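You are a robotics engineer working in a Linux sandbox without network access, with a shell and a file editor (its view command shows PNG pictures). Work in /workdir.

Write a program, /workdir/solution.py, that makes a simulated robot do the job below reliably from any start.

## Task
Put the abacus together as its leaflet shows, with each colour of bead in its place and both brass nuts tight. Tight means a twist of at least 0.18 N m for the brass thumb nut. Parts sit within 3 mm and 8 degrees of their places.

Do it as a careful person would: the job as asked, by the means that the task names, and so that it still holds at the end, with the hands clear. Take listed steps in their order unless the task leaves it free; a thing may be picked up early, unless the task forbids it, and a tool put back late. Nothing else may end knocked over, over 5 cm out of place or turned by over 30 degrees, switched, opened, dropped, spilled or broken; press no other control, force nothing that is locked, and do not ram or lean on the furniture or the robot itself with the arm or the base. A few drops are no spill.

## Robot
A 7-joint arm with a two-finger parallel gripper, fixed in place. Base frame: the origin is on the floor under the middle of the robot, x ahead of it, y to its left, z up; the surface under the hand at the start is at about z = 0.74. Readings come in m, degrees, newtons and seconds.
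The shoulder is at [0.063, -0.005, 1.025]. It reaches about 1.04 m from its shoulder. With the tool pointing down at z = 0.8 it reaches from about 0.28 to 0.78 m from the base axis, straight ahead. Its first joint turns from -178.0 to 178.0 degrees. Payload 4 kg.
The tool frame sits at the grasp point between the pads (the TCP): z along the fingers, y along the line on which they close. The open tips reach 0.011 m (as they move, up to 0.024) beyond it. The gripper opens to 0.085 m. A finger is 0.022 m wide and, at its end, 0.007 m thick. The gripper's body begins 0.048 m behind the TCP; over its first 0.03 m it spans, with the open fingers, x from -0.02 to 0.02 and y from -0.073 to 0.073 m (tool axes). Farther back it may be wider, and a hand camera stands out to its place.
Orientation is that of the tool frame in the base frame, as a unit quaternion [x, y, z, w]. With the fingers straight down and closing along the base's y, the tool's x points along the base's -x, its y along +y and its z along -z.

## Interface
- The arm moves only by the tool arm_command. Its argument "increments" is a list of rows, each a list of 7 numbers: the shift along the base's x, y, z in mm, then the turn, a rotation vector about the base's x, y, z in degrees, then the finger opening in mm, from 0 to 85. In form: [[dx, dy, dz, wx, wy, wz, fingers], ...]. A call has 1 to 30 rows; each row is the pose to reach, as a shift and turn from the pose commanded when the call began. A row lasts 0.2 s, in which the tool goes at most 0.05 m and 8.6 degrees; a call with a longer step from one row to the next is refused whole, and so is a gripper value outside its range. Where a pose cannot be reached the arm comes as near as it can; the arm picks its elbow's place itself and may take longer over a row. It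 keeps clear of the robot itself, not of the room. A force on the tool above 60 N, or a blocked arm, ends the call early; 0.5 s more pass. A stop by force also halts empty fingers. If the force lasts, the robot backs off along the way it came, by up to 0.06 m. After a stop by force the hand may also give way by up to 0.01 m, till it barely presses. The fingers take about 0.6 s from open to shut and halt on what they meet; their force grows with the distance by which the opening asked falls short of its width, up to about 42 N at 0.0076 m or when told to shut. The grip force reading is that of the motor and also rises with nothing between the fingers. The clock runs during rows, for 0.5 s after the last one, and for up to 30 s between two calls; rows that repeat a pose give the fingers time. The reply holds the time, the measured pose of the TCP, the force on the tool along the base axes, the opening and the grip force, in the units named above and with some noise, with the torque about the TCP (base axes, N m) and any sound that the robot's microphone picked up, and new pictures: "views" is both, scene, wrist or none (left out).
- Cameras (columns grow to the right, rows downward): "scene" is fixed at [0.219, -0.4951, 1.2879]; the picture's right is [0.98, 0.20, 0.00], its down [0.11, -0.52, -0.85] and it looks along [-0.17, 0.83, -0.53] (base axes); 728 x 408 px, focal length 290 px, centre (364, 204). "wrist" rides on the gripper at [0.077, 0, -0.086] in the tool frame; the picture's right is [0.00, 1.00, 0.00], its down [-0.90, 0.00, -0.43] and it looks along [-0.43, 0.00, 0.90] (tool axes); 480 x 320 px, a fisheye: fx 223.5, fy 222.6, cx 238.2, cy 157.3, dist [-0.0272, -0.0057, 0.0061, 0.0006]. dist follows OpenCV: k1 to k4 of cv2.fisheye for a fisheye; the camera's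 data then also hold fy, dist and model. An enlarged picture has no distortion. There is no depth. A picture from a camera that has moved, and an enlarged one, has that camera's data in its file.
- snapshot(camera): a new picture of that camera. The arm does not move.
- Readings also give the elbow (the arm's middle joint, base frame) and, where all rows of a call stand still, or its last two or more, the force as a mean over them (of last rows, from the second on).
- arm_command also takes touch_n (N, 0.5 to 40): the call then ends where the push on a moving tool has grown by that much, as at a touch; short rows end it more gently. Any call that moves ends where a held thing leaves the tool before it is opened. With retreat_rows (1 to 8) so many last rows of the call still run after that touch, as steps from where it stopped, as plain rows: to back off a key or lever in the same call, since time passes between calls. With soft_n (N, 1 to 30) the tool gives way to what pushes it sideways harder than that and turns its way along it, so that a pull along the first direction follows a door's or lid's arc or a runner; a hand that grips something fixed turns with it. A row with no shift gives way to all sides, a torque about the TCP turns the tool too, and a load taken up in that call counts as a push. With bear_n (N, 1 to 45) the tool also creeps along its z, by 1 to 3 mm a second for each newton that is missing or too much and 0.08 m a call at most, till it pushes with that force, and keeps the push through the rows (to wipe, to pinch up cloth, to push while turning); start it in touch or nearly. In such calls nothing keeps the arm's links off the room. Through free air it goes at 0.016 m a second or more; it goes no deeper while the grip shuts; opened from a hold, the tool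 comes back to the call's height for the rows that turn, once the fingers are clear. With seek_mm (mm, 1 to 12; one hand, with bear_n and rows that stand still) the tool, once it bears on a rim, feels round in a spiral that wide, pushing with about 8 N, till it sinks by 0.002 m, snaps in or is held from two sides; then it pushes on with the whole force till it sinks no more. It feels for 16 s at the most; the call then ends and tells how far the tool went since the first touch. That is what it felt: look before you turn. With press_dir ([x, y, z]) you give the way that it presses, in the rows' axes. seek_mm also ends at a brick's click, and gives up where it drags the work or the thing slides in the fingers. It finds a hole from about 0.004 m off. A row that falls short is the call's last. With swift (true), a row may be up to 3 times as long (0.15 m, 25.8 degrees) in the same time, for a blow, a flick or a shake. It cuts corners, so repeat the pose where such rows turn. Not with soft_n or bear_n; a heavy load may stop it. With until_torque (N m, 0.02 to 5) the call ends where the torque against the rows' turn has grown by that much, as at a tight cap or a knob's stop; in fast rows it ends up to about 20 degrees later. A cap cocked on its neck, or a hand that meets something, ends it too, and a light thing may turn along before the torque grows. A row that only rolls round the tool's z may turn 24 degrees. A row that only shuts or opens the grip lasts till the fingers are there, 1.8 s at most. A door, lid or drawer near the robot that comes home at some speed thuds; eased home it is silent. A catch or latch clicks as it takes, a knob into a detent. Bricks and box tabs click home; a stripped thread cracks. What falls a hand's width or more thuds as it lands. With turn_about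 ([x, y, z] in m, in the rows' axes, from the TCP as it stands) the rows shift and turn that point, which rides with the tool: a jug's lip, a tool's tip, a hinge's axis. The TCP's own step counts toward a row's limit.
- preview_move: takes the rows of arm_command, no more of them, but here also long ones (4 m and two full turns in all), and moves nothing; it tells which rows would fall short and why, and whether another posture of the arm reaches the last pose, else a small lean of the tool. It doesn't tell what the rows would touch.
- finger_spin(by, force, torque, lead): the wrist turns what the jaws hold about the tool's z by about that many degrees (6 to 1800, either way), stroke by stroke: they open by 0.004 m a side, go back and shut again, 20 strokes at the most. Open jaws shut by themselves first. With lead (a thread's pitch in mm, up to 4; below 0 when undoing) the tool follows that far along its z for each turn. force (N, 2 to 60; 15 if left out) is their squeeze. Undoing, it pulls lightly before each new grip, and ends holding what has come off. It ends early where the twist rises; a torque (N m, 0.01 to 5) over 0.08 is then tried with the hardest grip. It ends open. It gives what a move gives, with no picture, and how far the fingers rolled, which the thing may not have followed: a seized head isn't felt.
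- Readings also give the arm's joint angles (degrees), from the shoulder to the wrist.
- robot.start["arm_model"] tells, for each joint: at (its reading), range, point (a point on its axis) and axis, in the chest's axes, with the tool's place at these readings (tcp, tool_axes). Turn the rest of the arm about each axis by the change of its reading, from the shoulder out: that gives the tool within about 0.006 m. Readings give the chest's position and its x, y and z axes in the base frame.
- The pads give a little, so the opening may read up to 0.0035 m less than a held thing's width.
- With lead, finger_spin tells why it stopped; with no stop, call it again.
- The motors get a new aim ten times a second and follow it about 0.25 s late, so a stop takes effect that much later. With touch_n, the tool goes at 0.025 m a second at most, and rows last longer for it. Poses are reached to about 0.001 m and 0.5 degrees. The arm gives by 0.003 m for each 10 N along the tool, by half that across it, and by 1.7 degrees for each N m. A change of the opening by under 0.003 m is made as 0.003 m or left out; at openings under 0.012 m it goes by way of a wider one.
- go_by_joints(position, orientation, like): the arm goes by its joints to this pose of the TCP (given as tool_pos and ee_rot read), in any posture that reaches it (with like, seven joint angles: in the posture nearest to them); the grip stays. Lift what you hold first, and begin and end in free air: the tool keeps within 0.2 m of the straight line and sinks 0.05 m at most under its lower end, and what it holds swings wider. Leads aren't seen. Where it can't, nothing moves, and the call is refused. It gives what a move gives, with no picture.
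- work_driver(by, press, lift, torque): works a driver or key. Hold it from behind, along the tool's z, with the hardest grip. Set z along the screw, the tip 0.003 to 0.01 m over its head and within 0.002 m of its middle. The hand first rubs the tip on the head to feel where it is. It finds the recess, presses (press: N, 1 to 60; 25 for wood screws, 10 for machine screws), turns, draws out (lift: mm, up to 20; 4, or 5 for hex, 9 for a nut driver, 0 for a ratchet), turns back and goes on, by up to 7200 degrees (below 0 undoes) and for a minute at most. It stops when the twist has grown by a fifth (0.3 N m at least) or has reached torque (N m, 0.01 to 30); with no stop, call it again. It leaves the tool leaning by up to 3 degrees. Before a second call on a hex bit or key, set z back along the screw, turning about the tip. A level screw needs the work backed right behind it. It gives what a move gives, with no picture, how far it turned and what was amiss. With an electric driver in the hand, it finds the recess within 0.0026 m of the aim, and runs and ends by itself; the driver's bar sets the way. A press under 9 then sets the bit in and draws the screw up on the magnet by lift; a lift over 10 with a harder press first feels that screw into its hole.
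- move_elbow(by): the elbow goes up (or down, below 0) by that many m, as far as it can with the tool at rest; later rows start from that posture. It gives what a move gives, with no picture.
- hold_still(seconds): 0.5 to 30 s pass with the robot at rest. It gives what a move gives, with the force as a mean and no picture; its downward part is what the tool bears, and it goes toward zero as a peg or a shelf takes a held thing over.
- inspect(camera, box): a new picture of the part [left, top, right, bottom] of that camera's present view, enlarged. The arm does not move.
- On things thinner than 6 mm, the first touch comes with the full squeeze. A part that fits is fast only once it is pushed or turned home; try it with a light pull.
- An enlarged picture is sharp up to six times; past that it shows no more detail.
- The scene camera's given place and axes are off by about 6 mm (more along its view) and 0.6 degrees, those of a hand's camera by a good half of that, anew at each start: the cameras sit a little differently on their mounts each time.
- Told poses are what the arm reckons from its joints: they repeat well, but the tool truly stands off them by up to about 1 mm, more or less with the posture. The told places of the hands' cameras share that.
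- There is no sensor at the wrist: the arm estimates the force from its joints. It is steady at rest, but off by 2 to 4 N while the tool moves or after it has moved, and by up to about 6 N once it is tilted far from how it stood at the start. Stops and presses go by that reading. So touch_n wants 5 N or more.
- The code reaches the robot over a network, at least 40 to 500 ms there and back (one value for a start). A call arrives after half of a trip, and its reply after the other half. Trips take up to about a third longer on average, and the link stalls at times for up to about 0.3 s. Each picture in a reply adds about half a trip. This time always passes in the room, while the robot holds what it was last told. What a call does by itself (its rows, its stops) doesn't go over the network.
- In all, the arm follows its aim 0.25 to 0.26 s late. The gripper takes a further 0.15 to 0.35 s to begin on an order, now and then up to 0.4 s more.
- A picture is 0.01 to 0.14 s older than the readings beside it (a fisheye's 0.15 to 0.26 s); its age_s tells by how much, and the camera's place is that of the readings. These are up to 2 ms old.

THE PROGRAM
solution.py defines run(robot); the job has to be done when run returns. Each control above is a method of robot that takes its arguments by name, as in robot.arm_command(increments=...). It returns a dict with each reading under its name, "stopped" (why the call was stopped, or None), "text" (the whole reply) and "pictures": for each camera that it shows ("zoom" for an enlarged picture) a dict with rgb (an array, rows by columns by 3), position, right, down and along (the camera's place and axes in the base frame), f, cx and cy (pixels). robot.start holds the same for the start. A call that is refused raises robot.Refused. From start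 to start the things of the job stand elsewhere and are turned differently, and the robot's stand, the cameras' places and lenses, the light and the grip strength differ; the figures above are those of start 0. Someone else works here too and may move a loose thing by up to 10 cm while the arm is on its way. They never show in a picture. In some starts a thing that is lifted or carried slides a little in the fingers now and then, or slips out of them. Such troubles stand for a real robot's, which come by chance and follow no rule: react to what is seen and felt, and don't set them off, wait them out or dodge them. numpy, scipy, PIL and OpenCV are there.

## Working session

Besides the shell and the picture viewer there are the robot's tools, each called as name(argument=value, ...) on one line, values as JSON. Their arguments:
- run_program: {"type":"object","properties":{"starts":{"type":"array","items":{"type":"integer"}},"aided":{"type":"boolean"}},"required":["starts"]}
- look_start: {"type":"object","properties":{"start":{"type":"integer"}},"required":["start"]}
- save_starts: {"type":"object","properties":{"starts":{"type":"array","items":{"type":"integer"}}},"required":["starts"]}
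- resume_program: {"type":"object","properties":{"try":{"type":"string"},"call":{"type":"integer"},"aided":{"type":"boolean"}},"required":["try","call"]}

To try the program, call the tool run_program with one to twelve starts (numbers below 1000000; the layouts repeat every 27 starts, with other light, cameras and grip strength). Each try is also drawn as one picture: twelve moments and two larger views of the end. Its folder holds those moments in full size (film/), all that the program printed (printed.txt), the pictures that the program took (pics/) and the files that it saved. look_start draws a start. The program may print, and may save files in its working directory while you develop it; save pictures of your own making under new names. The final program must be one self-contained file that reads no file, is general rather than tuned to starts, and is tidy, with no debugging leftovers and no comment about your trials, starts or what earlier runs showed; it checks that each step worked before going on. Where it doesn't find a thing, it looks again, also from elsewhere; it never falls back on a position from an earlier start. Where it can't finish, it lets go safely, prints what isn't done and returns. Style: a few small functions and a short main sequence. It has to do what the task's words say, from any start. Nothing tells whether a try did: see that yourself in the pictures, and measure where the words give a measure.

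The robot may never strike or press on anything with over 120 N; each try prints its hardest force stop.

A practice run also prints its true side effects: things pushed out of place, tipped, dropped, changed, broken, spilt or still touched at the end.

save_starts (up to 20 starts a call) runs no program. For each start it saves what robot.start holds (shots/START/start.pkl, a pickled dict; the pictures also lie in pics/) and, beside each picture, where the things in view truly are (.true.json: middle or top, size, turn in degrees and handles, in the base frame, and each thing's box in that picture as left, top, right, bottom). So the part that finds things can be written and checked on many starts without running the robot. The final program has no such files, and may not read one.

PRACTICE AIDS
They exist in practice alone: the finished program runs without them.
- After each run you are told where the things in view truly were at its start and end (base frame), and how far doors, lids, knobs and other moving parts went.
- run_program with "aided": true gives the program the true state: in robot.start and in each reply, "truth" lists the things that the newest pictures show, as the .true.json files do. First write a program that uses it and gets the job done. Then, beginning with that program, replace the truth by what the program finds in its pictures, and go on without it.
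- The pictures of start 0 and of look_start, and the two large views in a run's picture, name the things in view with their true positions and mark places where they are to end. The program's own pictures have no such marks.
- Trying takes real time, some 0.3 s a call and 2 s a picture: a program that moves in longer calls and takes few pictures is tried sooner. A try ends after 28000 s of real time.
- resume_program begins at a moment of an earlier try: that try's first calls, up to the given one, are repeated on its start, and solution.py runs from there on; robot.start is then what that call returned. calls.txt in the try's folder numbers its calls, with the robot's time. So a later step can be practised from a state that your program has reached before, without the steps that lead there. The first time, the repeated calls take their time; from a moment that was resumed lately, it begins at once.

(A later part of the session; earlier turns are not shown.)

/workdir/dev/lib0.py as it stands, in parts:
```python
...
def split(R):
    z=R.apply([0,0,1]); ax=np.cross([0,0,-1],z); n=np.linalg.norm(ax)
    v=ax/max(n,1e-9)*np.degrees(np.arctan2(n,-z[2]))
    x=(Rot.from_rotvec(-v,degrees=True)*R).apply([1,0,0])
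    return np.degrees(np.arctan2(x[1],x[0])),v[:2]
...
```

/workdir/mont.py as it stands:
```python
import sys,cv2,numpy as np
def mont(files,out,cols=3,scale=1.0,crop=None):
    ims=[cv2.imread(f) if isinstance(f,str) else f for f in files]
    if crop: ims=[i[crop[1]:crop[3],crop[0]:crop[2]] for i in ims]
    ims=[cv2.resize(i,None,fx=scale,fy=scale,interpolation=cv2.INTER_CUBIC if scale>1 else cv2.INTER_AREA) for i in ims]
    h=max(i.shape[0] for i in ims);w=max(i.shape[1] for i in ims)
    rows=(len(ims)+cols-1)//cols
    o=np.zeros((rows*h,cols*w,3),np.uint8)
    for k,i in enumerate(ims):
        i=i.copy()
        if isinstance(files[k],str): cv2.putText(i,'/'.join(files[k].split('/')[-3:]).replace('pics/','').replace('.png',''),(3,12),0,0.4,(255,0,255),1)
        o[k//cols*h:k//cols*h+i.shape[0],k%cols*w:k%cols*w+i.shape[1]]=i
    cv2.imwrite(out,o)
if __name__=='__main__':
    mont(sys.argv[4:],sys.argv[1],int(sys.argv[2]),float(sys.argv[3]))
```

```bash
cd /workdir; ls runs/004_start0; cut -c1-230 runs/004_start0/printed.txt | head -22; cat > show.py <<'E'
import sys,pickle,cv2,numpy as np
from mont import mont
L=pickle.load(open(sys.argv[1]+'/log.pkl','rb'))
cols,scale=int(sys.argv[2]),float(sys.argv[3]); tags=sys.argv[4:]
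ims=[]
for i,c in enumerate(L):
    t=c['tag']+('_f' if 'dist' in c else '')
    if t in tags or str(i) in tags:
        im=np.ascontiguousarray(c['rgb'][...,::-1]); cv2.putText(im,f"{i} {t} f{c['f']:.0f}",(3,14),0,0.5,(255,0,255),1); ims.append(im)
mont(ims,'tmp/a.png',cols,scale)
E
python3 show.py runs/004_start0 3 1.2 leaflet leaflet_f
```

```text
calls.txt
film
film.png
log.pkl
pics
printed.txt
solution.py
go err [-0.7 -0.3 -0.1] 1.8 [0.3993, 0.1997, 1.0799] -170.0 [0.11 0.01] F [0.1, 1.3, 0.5] T [-0.05, -0.02, -0.11] op 0.0852 0.1 [22.6, 11.8, -9.6, 87.1, 1.9, 81.2, 157.7] None ["joints allow a turn about the tool's z of: [340.0, -
go err [ 0.5  0.4 -0.1] 3.8 [0.4161, 0.3043, 1.0963] -169.9 [  4.49 -24.52] F [0.0, -1.2, -0.6] T [0.38, -0.14, 0.04] op 0.0852 0.0 [37.8, 8.1, -15.1, 94.1, 21.3, 60.8, 130.1] None ['mean force: [0.1, -1.04, -0.64]', "joints allow
go err [ 0.2 -0.3  0.2] 8.1 [0.4435, 0.3617, 1.1045] 149.9 [-10.03 -17.34] F [-1.1, -1.8, 0.5] T [0.25, -0.2, 0.13] op 0.0852 0.1 [49.9, 27.7, -8.9, 63.1, 24.2, 88.7, 91.8] None ['mean force: [-0.88, -1.55, 0.09]', "joints allow a
go err [ 0.4 -0.   0. ] 12.5 [0.5135, 0.3228, 1.1188] 99.9 [-0.12  0.4 ] F [-1.2, 1.5, -1.0] T [-0.19, -0.03, -0.18] op 0.0852 0.0 [34.0, 36.8, -3.3, 41.1, 1.8, 102.5, 63.6] None ['mean force: [-1.55, 1.51, -0.67]', "joints allow 
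go err [-0.7  0.   0.3] 17.7 [0.5135, 0.3232, 1.1191] 45.3 [0.06 0.15] F [0.7, -1.6, 0.2] T [0.22, 0.09, -0.07] op 0.0852 0.1 [38.7, 36.3, 9.0, 41.8, -5.5, 102.2, 12.7] None ['mean force: [0.52, -1.5, 0.02]', "joints allow a turn 
go err [ 0.   0.1 -0.1] 23.8 [0.5152, 0.3219, 1.1187] -45.2 [-0.17  0.19] F [0.1, 0.0, -0.8] T [-0.02, -0.06, -0.1] op 0.0852 0.1 [44.3, 37.1, 24.8, 42.0, -15.0, 103.3, -72.7] None ['mean force: [0.13, 0.17, -0.37]', "joints allow
go err [ 0.   0.1 -0.3] 28.5 [0.5006, 0.242, 1.104] -99.8 [19.58 -3.4 ] F [0.7, 0.5, 0.6] T [0.06, -0.15, -0.09] op 0.0852 0.0 [41.5, 19.6, 34.8, 78.1, -30.3, 80.1, -104.9] None ['mean force: [0.49, 0.6, 0.5]', "joints allow a tur
go err [-0.1  0.   0.2] 32.8 [0.4072, 0.2143, 1.0635] -135.2 [ 28.45 -28.24] F [1.1, -0.3, 0.4] T [0.23, 0.05, -0.04] op 0.0852 0.0 [52.1, -10.6, 27.6, 125.8, -20.0, 27.3, -143.5] None ['mean force: [1.05, -0.07, 0.49]', "joints a
go err [-0.1  0.4  0.1] 37.1 [0.5499, 0.3704, 1.0301] -129.6 [ 7.55 -6.6 ] F [-0.5, -0.3, -0.3] T [0.34, -0.18, -0.13] op 0.0852 0.1 [49.0, 37.4, 27.6, 59.9, -20.4, 77.1, -154.3] None ['mean force: [-0.21, -0.43, 0.26]', "joints a
go err [ 0.5 -0.7 -0.2] 44.4 [0.4205, 0.1993, 1.0498] -0.1 [-0.23 -0.11] F [0.5, 0.9, -0.2] T [-0.02, -0.12, -0.04] op 0.0852 0.0 [31.3, 14.5, 3.1, 88.9, -0.6, 76.6, -28.2] None ["joints allow a turn about the tool's z of: [200.0,
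go err [-0.4  0.4 -0. ] 47.4 [0.3778, 0.2122, 0.8878] -60.3 [0.21 0.14] F [0.4, 0.2, 2.3] T [0.15, -0.04, -0.1] op 0.0852 0.1 [42.4, 21.7, 11.9, 112.6, -6.3, 46.3, -87.3] None ['mean force: [0.48, 0.18, 1.88]', "joints allow a tur
go err [ 0.1  0.2 -0.1] 52.1 [0.3683, 0.1784, 0.8877] 30.0 [ 0.14 -0.08] F [0.6, 1.4, 0.1] T [-0.12, 0.19, -0.05] op 0.0852 0.0 [22.1, 19.4, -9.8, 116.7, 4.6, 44.0, -4.7] None ['mean force: [0.41, 1.33, -0.01]', "joints allow a tu
go err [0.  0.1 0.4] 56.7 [0.4018, 0.1683, 0.8882] 119.9 [ 0.14 -0.21] F [-0.9, 0.2, -0.5] T [0.13, -0.16, 0.02] op 0.0852 0.0 [3.3, 24.9, -30.5, 111.8, 16.9, 47.5, 77.0] None ['mean force: [-0.8, 0.43, -0.28]', "joints allow a tu
go err [-0.3 -0.4 -0.5] 60.4 [0.2997, 0.3996, 1.0495] 100.2 [-0.01  0.16] F [-0.9, -0.4, -0.2] T [0.1, -0.33, -0.08] op 0.0852 0.0 [39.0, 25.2, -31.3, 77.4, 12.7, 81.1, 30.3] None ["joints allow a turn about the tool's z of: [220.
go err [-0.1  0.  -0. ] 62.8 [0.2813, 0.5941, 0.9656] 110.0 [-0.12  0.23] F [-0.3, 0.1, -1.1] T [0.05, -0.14, -0.13] op 0.0852 0.0 [60.2, 52.4, -28.2, 43.3, 21.7, 88.2, 30.8] None ['mean force: [0.04, 0.12, -0.44]', "joints allow 
go err [0.5 0.4 0.3] 67.4 [0.2746, 0.599, 0.9659] 20.1 [ 0.15 -0.21] F [-1.2, -1.1, -0.2] T [0.25, -0.15, -0.09] op 0.0852 0.1 [66.7, 50.3, -10.4, 43.7, 8.1, 86.2, -53.7] None ['mean force: [-0.91, -1.05, -0.19]', "joints allow a 
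go err [-0.2 -0.  -0.4] 72.3 [0.2784, 0.6059, 0.9652] -70.0 [0.13 0.19] F [-0.9, -0.9, -0.5] T [0.24, -0.23, -0.22] op 0.0852 0.1 [72.2, 51.5, 7.0, 40.7, -5.7, 88.0, -137.6] None ['mean force: [-0.79, -0.59, -0.44]', "joints allow
go err [-0.1 -0.5  0. ] 76.3 [0.2999, 0.3995, 1.05] -0.1 [ 0.23 -0.23] F [0.4, 0.2, -0.3] T [0.1, 0.09, -0.15] op 0.0852 0.3 [52.3, 22.1, -9.9, 78.5, 3.8, 79.4, -62.3] None ["joints allow a turn about the tool's z of: [120.0, -280
go err [ 0.1 -0.7  0.3] 79.7 [0.6001, 0.0993, 1.0503] -0.0 [-0.34  0.34] F [-0.6, -0.7, -0.2] T [0.39, -0.12, -0.17] op 0.0852 0.0 [10.0, 34.3, -0.8, 58.1, 0.7, 88.0, -10.7] None ["joints allow a turn about the tool's z of: [180.0
go err [-0.   0.8  0.1] 82.6 [0.6857, 0.1775, 0.9512] 44.9 [ 14.28 -14.04] F [-0.4, -0.3, 0.1] T [0.1, -0.29, -0.02] op 0.0852 0.0 [2.0, 40.4, -16.0, 70.6, -0.4, 53.1, 32.4] None ['mean force: [-0.27, -0.24, 0.16]', "joints allow 
go err [-0.4  0.6  0.3] 90.6 [0.6944, 0.1844, 0.9556] -135.0 [ 14.12 -14.22] F [0.3, 0.3, -0.9] T [0.26, -0.17, -0.23] op 0.0852 0.0 [24.0, 41.4, 25.7, 68.9, -33.8, 60.1, -127.3] None ['mean force: [0.42, 0.09, -0.81]', "joints al
frame [('abacus frame', [0.514, 0.322, 0.854], [0.25, 0.085, 0.21], -45.0)]
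```

View /workdir/tmp/a.png

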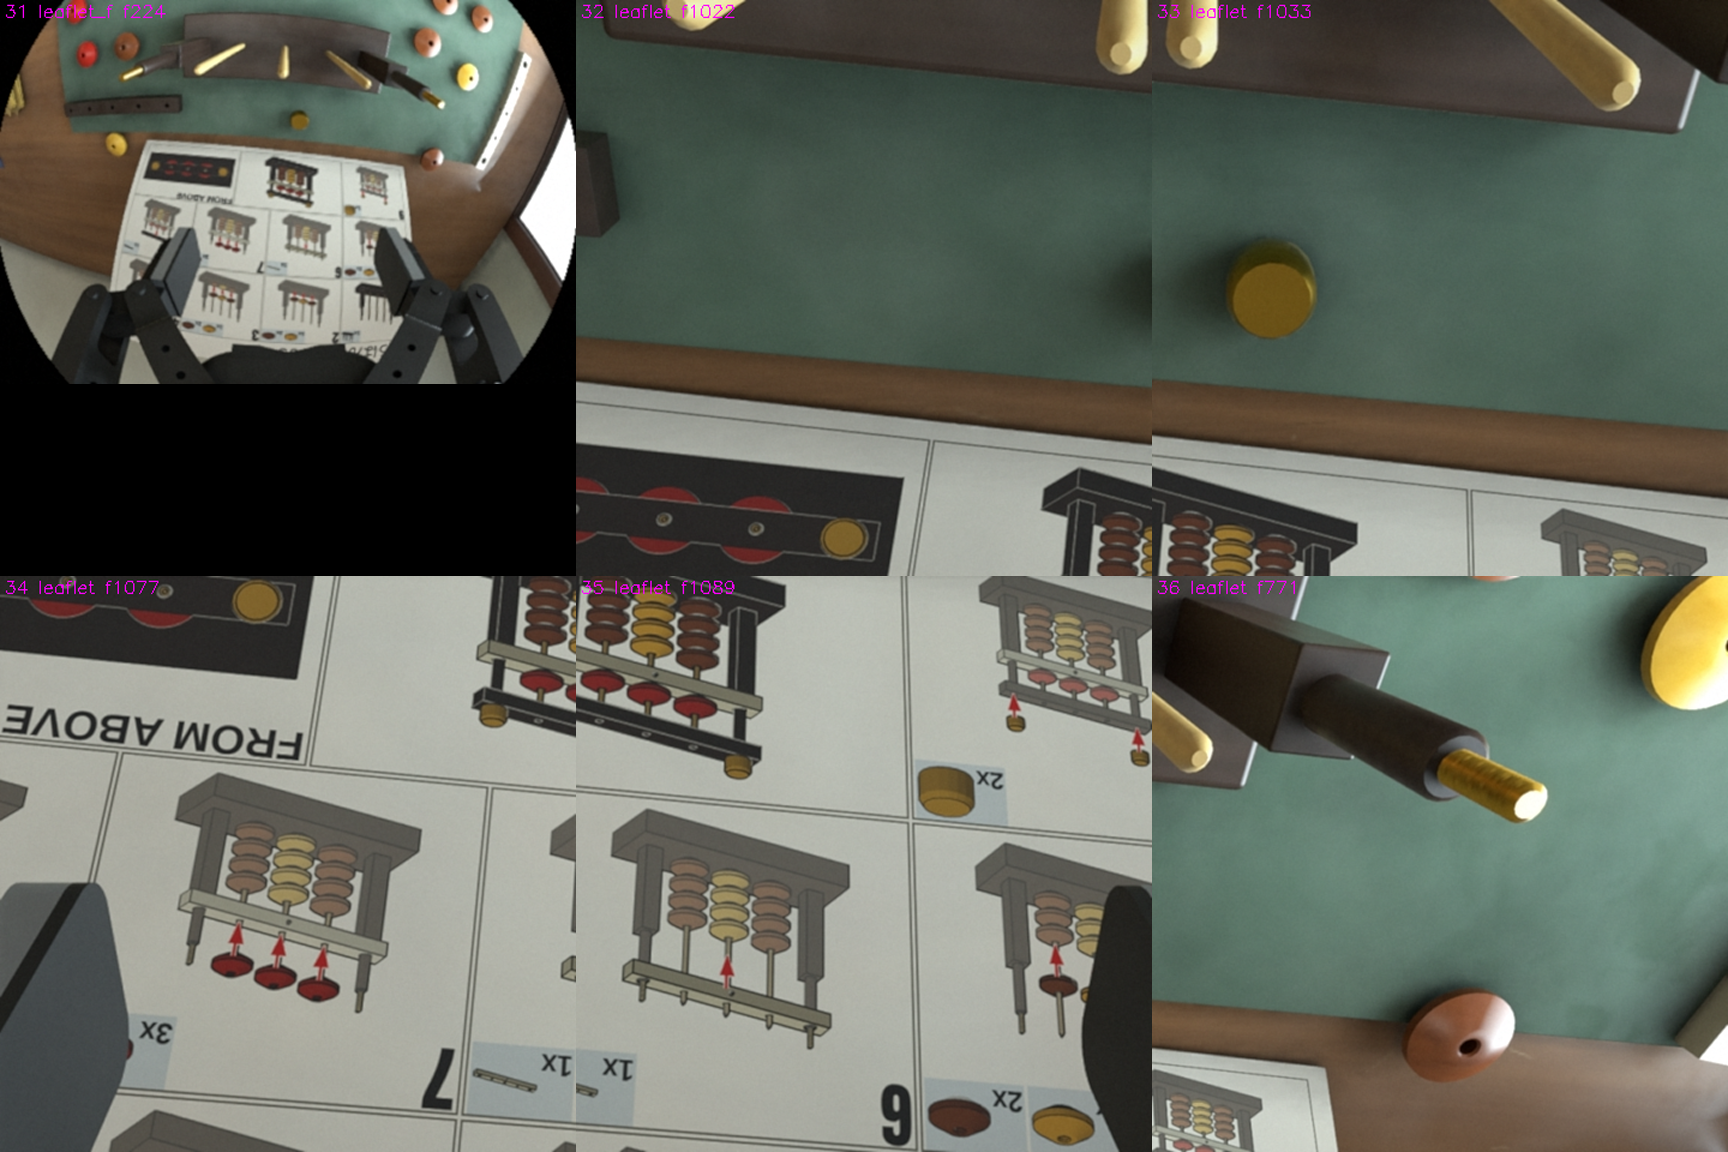

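```bash
cd /workdir; python3 show.py runs/004_start0 4 1 nut beam bar; cp tmp/a.png tmp/b.png;  python3 show.py runs/004_start0 3 0.9 gripper; cp tmp/a.png tmp/c.png; python3 show.py runs/004_start0 6 0.7 frame frameL frameR
```

```text
(no output)
```

View /workdir/tmp/b.png

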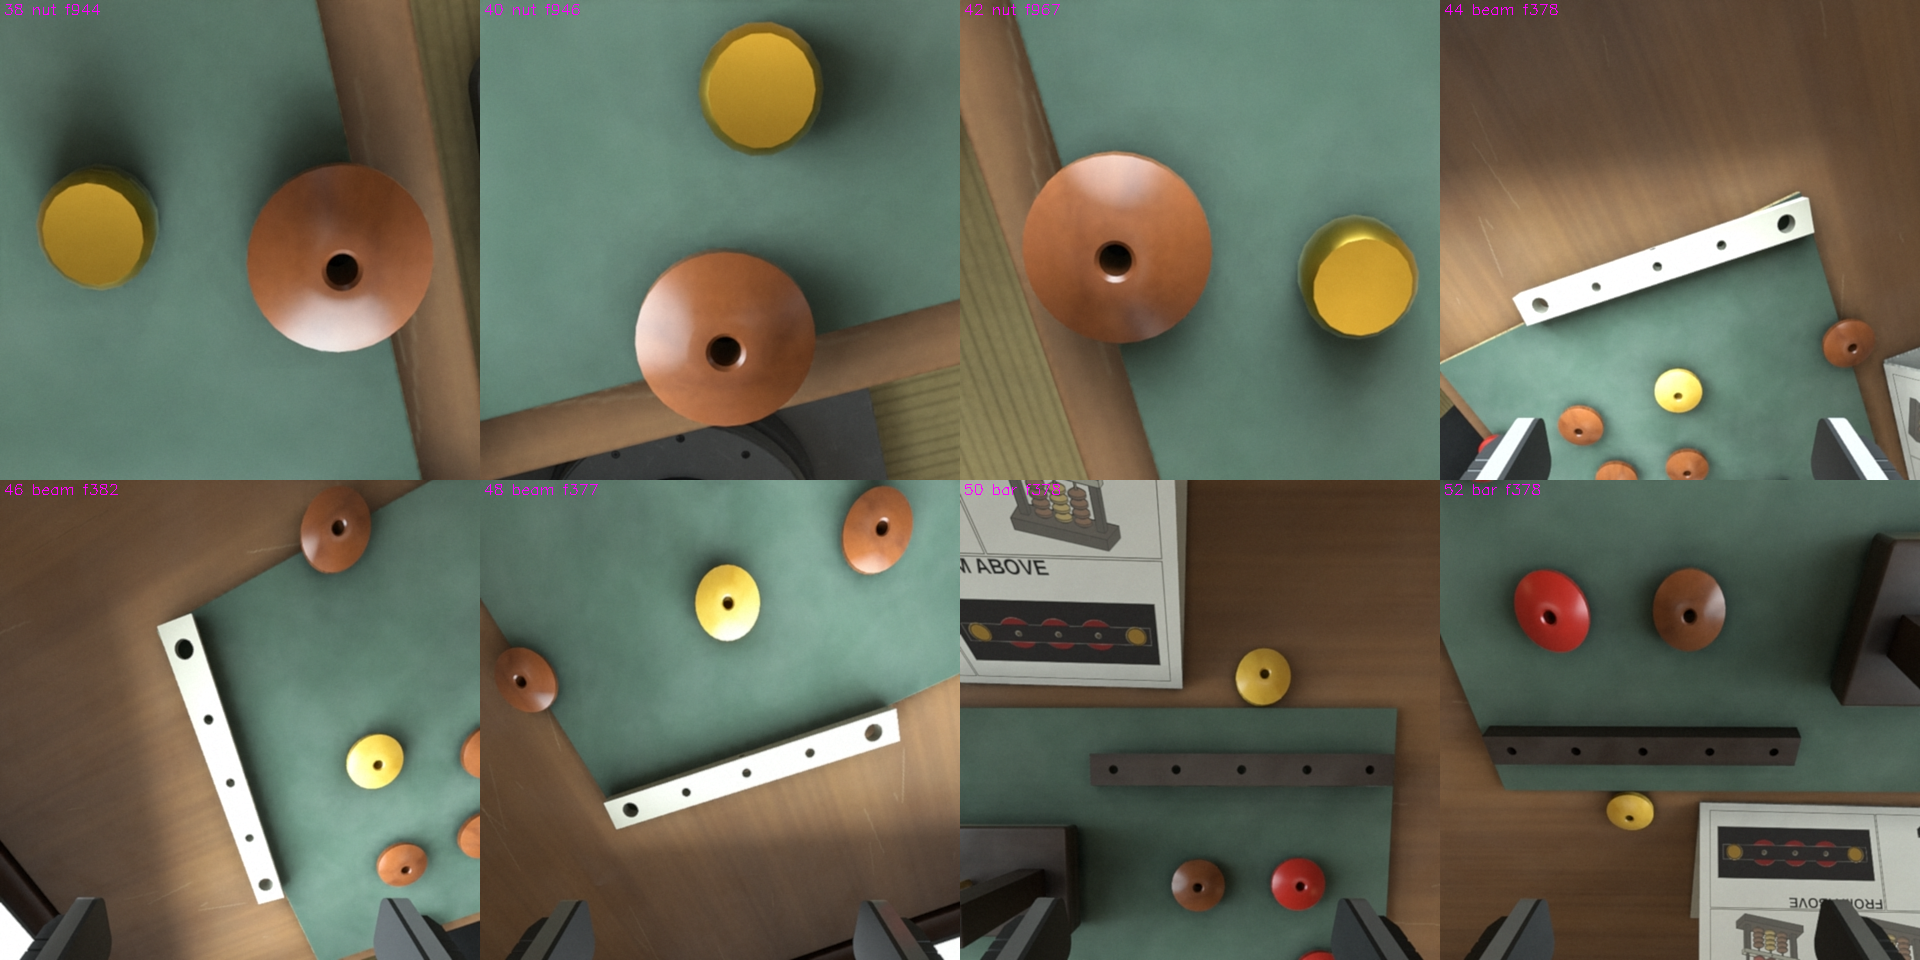

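View /workdir/tmp/c.png

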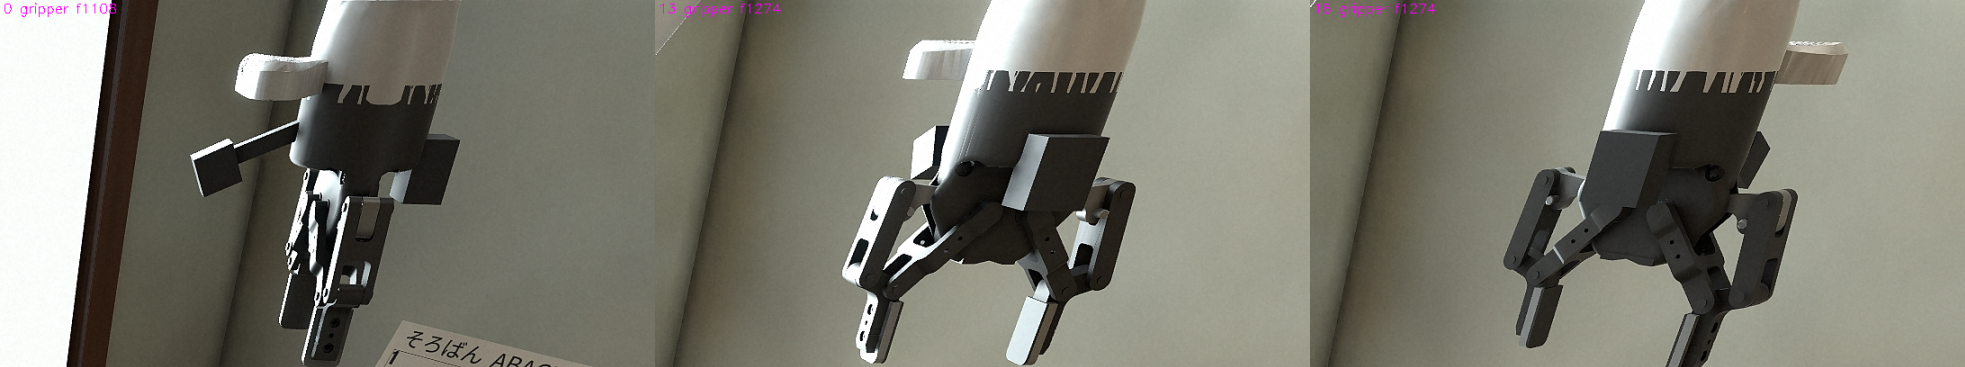

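View /workdir/tmp/a.png

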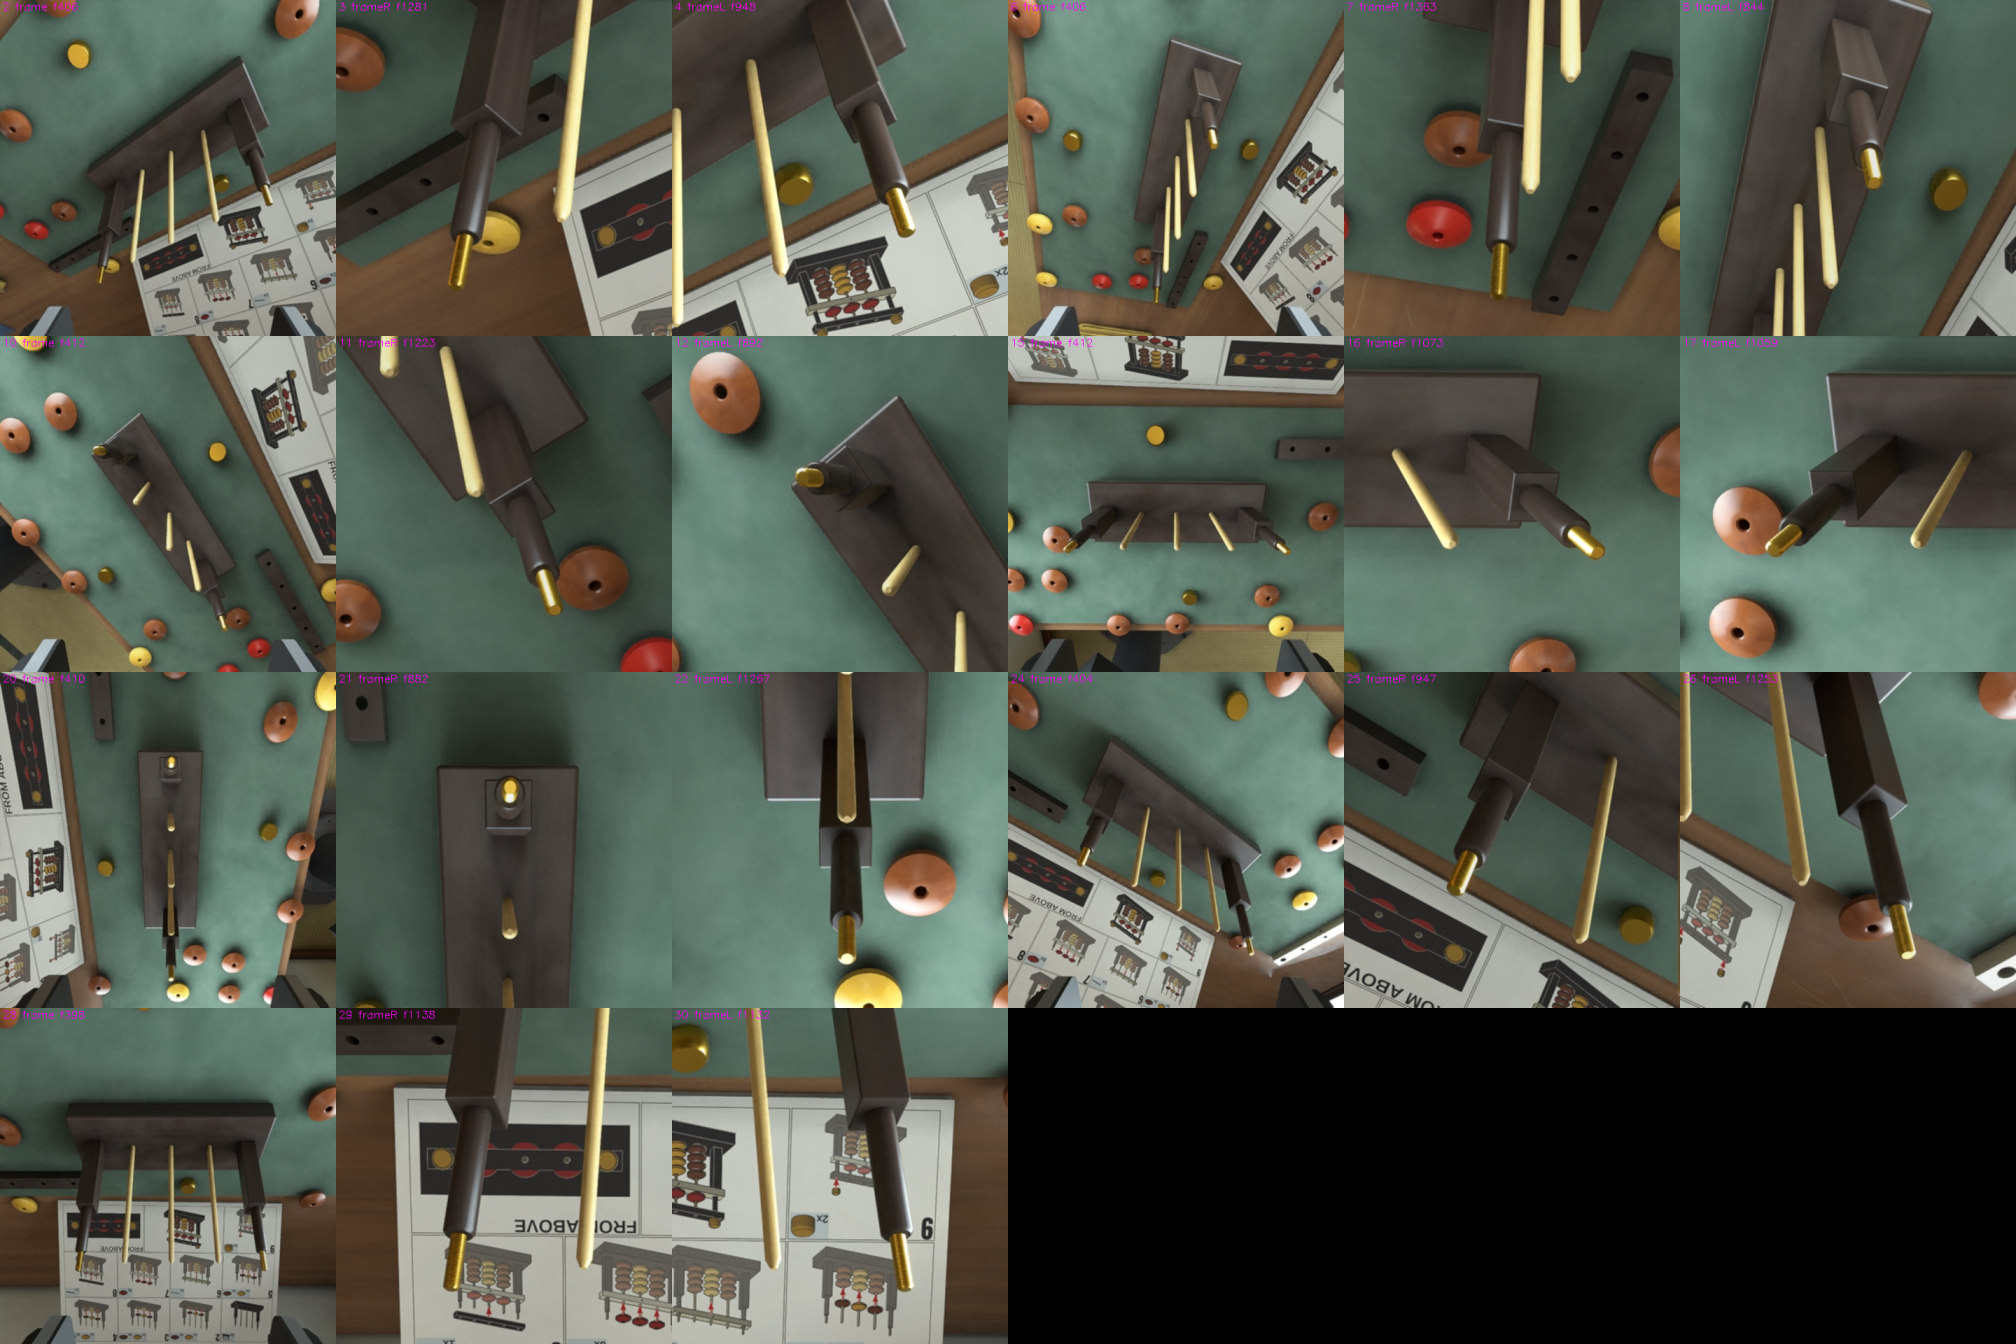

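```bash
cd /workdir; cat > dev/meas.py <<'E'
import numpy as np, cv2, pickle, sys
from scipy.spatial.transform import Rotation as Rot
from scipy.optimize import least_squares
sys.path.insert(0,'/workdir')
from mont import mont
def T(p=(0,0,0),r=(0,0,0)):
    M=np.eye(4); M[:3,:3]=Rot.from_rotvec(r,degrees=True).as_matrix(); M[:3,3]=p; return M
def ap(M,P): return np.asarray(P,float)@M[:3,:3].T+M[:3,3]
inv=np.linalg.inv
class V:
    def __init__(s,c):
        s.c=c; s.rgb=cv2.GaussianBlur(c['rgb'].astype(np.float32),(0,0),0.8)
        s.T=np.eye(4); s.T[:3,:3]=Rot.from_matrix(np.array([c['right'],c['down'],c['along']]).T).as_matrix(); s.T[:3,3]=np.array(c['position'])*1000
    def px(s,q,half=0.5):
        c=s.c
        return q[:,:2]/q[:,2:]*c['f']+[c['cx']-half,c['cy']-half]
def line(a,b,n):
    a,b=np.array(a,float),np.array(b,float); t=(np.arange(n)[:,None]+.5)/n
    return np.hstack([a+(b-a)*t,np.tile((b-a)/np.linalg.norm(b-a),(n,1))])
def arc(x,z,r,a0,a1,n):
    a=a0+(a1-a0)*(np.arange(n)+.5)/n
    return np.c_[x+r*np.cos(a),r*np.sin(a),0*a+z,-np.sin(a),np.cos(a),0*a]
def cyl(e,x,r,z0,z1,n):
    a=np.arctan2(e[1],e[0]-x); d=np.arccos(min(1,r/np.hypot(e[1],e[0]-x)))
    return np.vstack([line((x+r*np.cos(b),r*np.sin(b),z0),(x+r*np.cos(b),r*np.sin(b),z1),n) for b in (a-d,a+d)])
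def far(e,x,z,r,n,w=1.3):
    a=np.arctan2(e[1],e[0]-x)+np.pi; return arc(x,z,r,a-w,a+w,n)
def near(e,x,z,r,n,w=1.3):
    a=np.arctan2(e[1],e[0]-x); return arc(x,z,r,a-w,a+w,n)
def rect(x,l,w,z,n,m):
    return np.vstack([line((x-l,s*w,z),(x+l,s*w,z),n) for s in(-1,1)]+[line((x+s*l,-w,z),(x+s*l,w,z),m) for s in(-1,1)])
def search(v,uv,nrm,reach):
    s=np.arange(-reach-1,reach+1.01,.5); tan=nrm[:,::-1]*[1,-1]
    prof=0
    for k in (-2,-1,0,1,2):
        g=(uv[:,None]+k*tan[:,None]+s[None,:,None]*nrm[:,None]).astype(np.float32)
        prof=prof+cv2.remap(v.rgb,g[...,0],g[...,1],cv2.INTER_CUBIC,borderMode=cv2.BORDER_REPLICATE)/5
    m=np.linalg.norm(prof[:,2:]-prof[:,:-2],axis=2); s=s[1:-1]
    pk=(m[:,1:-1]>=m[:,2:])&(m[:,1:-1]>m[:,:-2])
    sc=m[:,1:-1]*pk*np.exp(-(s[1:-1]/reach)**2); i=sc.argmax(1)+1; k=np.arange(len(uv))
    a,b,c=m[k,i-1],m[k,i],m[k,i+1]
    off=s[i]+.25*np.clip((a-c)/np.minimum(a-2*b+c,-1e-6),-1,1)
    ok=(sc.max(1)>0)&(uv>4).all(1)&(uv<475).all(1)
    return off,np.clip((b-2)/6,0,1)*ok
def fit(views,model,P,sig,reaches,draw=None):
    """model(P,i)->(edges, part->cam)"""
    keys=[k for k in sig]; P0=dict(P); P=dict(P)
    for reach in reaches:
        obs=[]
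        for i,v in enumerate(views):
            E,M=model(P,i); uv=v.px(ap(M,E[:,:3]),P.get('half',.5)); d=v.px(ap(M,E[:,:3]+.01*E[:,3:]),P.get('half',.5))-uv
            n=d[:,::-1]*[1,-1]/np.linalg.norm(d,axis=1)[:,None]
            off,w=search(v,uv,n,max(2,round(reach*v.c['f']/400))); obs.append((uv+off[:,None]*n,n,w))
        def res(x):
            Q=dict(P); Q.update({k:P0[k]+sig[k]*xx for k,xx in zip(keys,x)}); out=[x]
            for i,v in enumerate(views):
                E,M=model(Q,i); r=((v.px(ap(M,E[:,:3]),Q.get('half',.5))-obs[i][0])*obs[i][1]).sum(1)
                c=max(.5,reach/4*v.c['f']/400); out.append(obs[i][2]*np.sign(r)*np.sqrt(np.log1p((r/c)**2)))
            return np.concatenate(out)
        x=least_squares(res,[(P[k]-P0[k])/sig[k] for k in keys],max_nfev=8).x
        P.update({k:P0[k]+sig[k]*xx for k,xx in zip(keys,x)})
    ims=[]
    for i,v in enumerate(views):
        E,M=model(P,i); uv=v.px(ap(M,E[:,:3]),P.get('half',.5)); r=((uv-obs[i][0])*obs[i][1]).sum(1); w=obs[i][2]>0
        print(i,int(w.sum()),np.round(np.median(abs(r[w])),2),end=' | ')
        im=cv2.resize(v.c['rgb'][...,::-1],None,fx=2,fy=2)
        for p,rr,ww in zip(uv,r,w):
            if abs(p).max()<2000: cv2.circle(im,tuple(np.round(p*2+.5).astype(int)),1,(255,0,255) if ww and abs(rr)<1 else (255,255,0),-1)
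        ims.append(im)
    print()
    return P,ims
E
cat > dev/m1.py <<'E'
from meas import *
L=pickle.load(open('/workdir/runs/004_start0/log.pkl','rb'))
def frame(P,e):
    o=[rect(0,P['bl'],P['bw'],P['bh'],30,10)]
    for x in (-P['pitch'],0,P['pitch']): o+=[cyl(e,x,P['rr'],25,175,25),far(e,x,P['rt'],P['rtr'],6,1.0),near(e,x,P['bh2'],P['rr'],4,1.0)]
    for x in (-P['px'],P['px']):
        o+=[rect(x,P['sq'],P['sq2'],P['sh'],5,5),cyl(e,x,P['pr'],135,180,10),cyl(e,x,P['sr'],190,207,8),far(e,x,P['st'],P['str'],8,1.0),far(e,x,P['pt'],P['ptr'],10,1.5)]
    return np.vstack(o)
P=dict(x=514,y=322,z=749,yaw=-45,bl=125,bw=42.5,bh=20,bh2=20,pitch=50,rr=3,rt=190,rtr=1.2,px=98,sq=11,sq2=11,sh=126,pr=6,sr=3,st=210,str=2,pt=186,ptr=5,half=.5,**{f'c{i}':0 for i in range(6)})
def model(P,i):
    g=grp[i]
    M=inv(T([P.get(f'v{g}{k}',0) for k in range(3)])@views[i].T@T([P['c0'],P['c1'],P['c2']],[P['c3'],P['c4'],P['c5']])@T(r=[P.get(f'v{g}{k}',0) for k in range(3,6)]))@T([P['x'],P['y'],P['z']],[0,0,P['yaw']])
    return frame(P,inv(M)[:3,3]),M
views=[V(c) for c in L if c['tag']=='frame' and 'dist' not in c]; grp=list(range(7))
sig=dict(x=5,y=5,z=5,yaw=2,c0=4,c1=4,c2=4,c3=.5,c4=.5,c5=.5)
P,ims=fit(views,model,P,sig,[16,12,8,5,3]); print({k:round(float(v),2) for k,v in P.items()})
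sig.update({k:3 for k in 'bl bw bh bh2 pitch rr rt px sq sq2 sh pr sr pt'.split()}); sig.update(rtr=.5,str=.5,ptr=.5,half=.5)
P,ims=fit(views,model,P,sig,[6,4,3]); print({k:round(float(v),2) for k,v in P.items()})
views=[V(c) for c in L if c['tag'].startswith('frame') and 'dist' not in c]; grp=[i//3 for i in range(21)]
for g in range(7):
    for k in range(6): P[f'v{g}{k}']=0; sig[f'v{g}{k}']=.3 if k<3 else .04
P,ims=fit(views,model,P,sig,[4,2,1]); print({k:round(float(v),2) for k,v in P.items()})
pickle.dump(P,open('/workdir/tmp/P.pkl','wb'))
mont([ims[i] for i in (2,10,17,19)],'/workdir/tmp/a.png',2,0.9)
E
cd dev; time python3 m1.py
```

```text
0 385 0.78 | 1 378 0.32 | 2 382 0.54 | 3 390 0.57 | 4 403 0.57 | 5 388 0.65 | 6 381 0.96 | 
{'x': 513.37, 'y': 322.21, 'z': 756.83, 'yaw': -44.89, 'bl': 125.0, 'bw': 42.5, 'bh': 20.0, 'bh2': 20.0, 'pitch': 50.0, 'rr': 3.0, 'rt': 190.0, 'rtr': 1.2, 'px': 98.0, 'sq': 11.0, 'sq2': 11.0, 'sh': 126.0, 'pr': 6.0, 'sr': 3.0, 'st': 210.0, 'str': 2.0, 'pt': 186.0, 'ptr': 5.0, 'half': 0.5, 'c0': -1.89, 'c1': 6.34, 'c2': -3.76, 'c3': 0.58, 'c4': 0.18, 'c5': -0.2}
0 401 0.36 | 1 398 0.28 | 2 395 0.42 | 3 391 0.34 | 4 404 0.43 | 5 402 0.36 | 6 398 0.27 | 
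{'x': 513.42, 'y': 322.17, 'z': 751.49, 'yaw': -44.92, 'bl': 127.72, 'bw': 42.86, 'bh': 23.77, 'bh2': 25.27, 'pitch': 52.02, 'rr': 3.2, 'rt': 200.01, 'rtr': 2.09, 'px': 101.8, 'sq': 9.44, 'sq2': 11.34, 'sh': 128.27, 'pr': 6.01, 'sr': 2.32, 'st': 210.0, 'str': 2.47, 'pt': 188.66, 'ptr': 4.01, 'half': -0.25, 'c0': -1.67, 'c1': 3.19, 'c2': -13.25, 'c3': -0.21, 'c4': 0.24, 'c5': -0.19}
0 393 0.44 | 1 117 0.65 | 2 174 0.19 | 3 388 0.2 | 4 126 0.51 | 5 258 0.23 | 6 389 0.43 | 7 159 0.46 | 8 215 0.42 | 9 361 0.33 | 10 160 0.24 | 11 161 0.31 | 12 398 0.38 | 13 198 0.41 | 14 145 0.51 | 15 396 0.35 | 16 143 0.29 | 17 141 0.34 | 18 355 0.27 | 19 111 0.39 | 20 111 0.31 | 
{'x': 513.67, 'y': 322.2, 'z': 752.54, 'yaw': -44.83, 'bl': 127.51, 'bw': 43.43, 'bh': 23.77, 'bh2': 25.42, 'pitch': 52.0, 'rr': 3.18, 'rt': 200.16, 'rtr': 1.84, 'px': 101.88, 'sq': 9.61, 'sq2': 11.19, 'sh': 128.36, 'pr': 6.13, 'sr': 2.8, 'st': 210.0, 'str': 2.24, 'pt': 189.32, 'ptr': 3.29, 'half': 0.22, 'c0': -1.85, 'c1': 2.74, 'c2': -13.76, 'c3': -0.32, 'c4': 0.21, 'c5': -0.23, 'v00': -0.23, 'v01': -0.07, 'v02': 0.27, 'v03': -0.05, 'v04': -0.02, 'v05': 0.04, 'v10': 0.09, 'v11': 0.03, 'v12': -0.1, 'v13': -0.04, 'v14': 0.04, 'v15': -0.04, 'v20': 0.01, 'v21': 0.12, 'v22': -0.13, 'v23': 0.01, 'v24': -0.03, 'v25': 0.04, 'v30': -0.05, 'v31': -0.08, 'v32': -0.19, 'v33': 0.05, 'v34': 0.01, 'v35': 0.05, 'v40': 0.03, 'v41': -0.02, 'v42': -0.15, 'v43': 0.06, 'v44': -0.03, 'v45': -0.03, 'v50': 0.28, 'v51': -0.14, 'v52': -0.01, 'v53': -0.0, 'v54': 0.03, 'v55': -0.05, 'v60': -0.13, 'v61': 0.15, 'v62': 0.32, 'v63': -0.02, 'v64': -0.01, 'v65': 0.0}
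real	0m36.880s
user	0m45.296s
sys	0m0.249s
```

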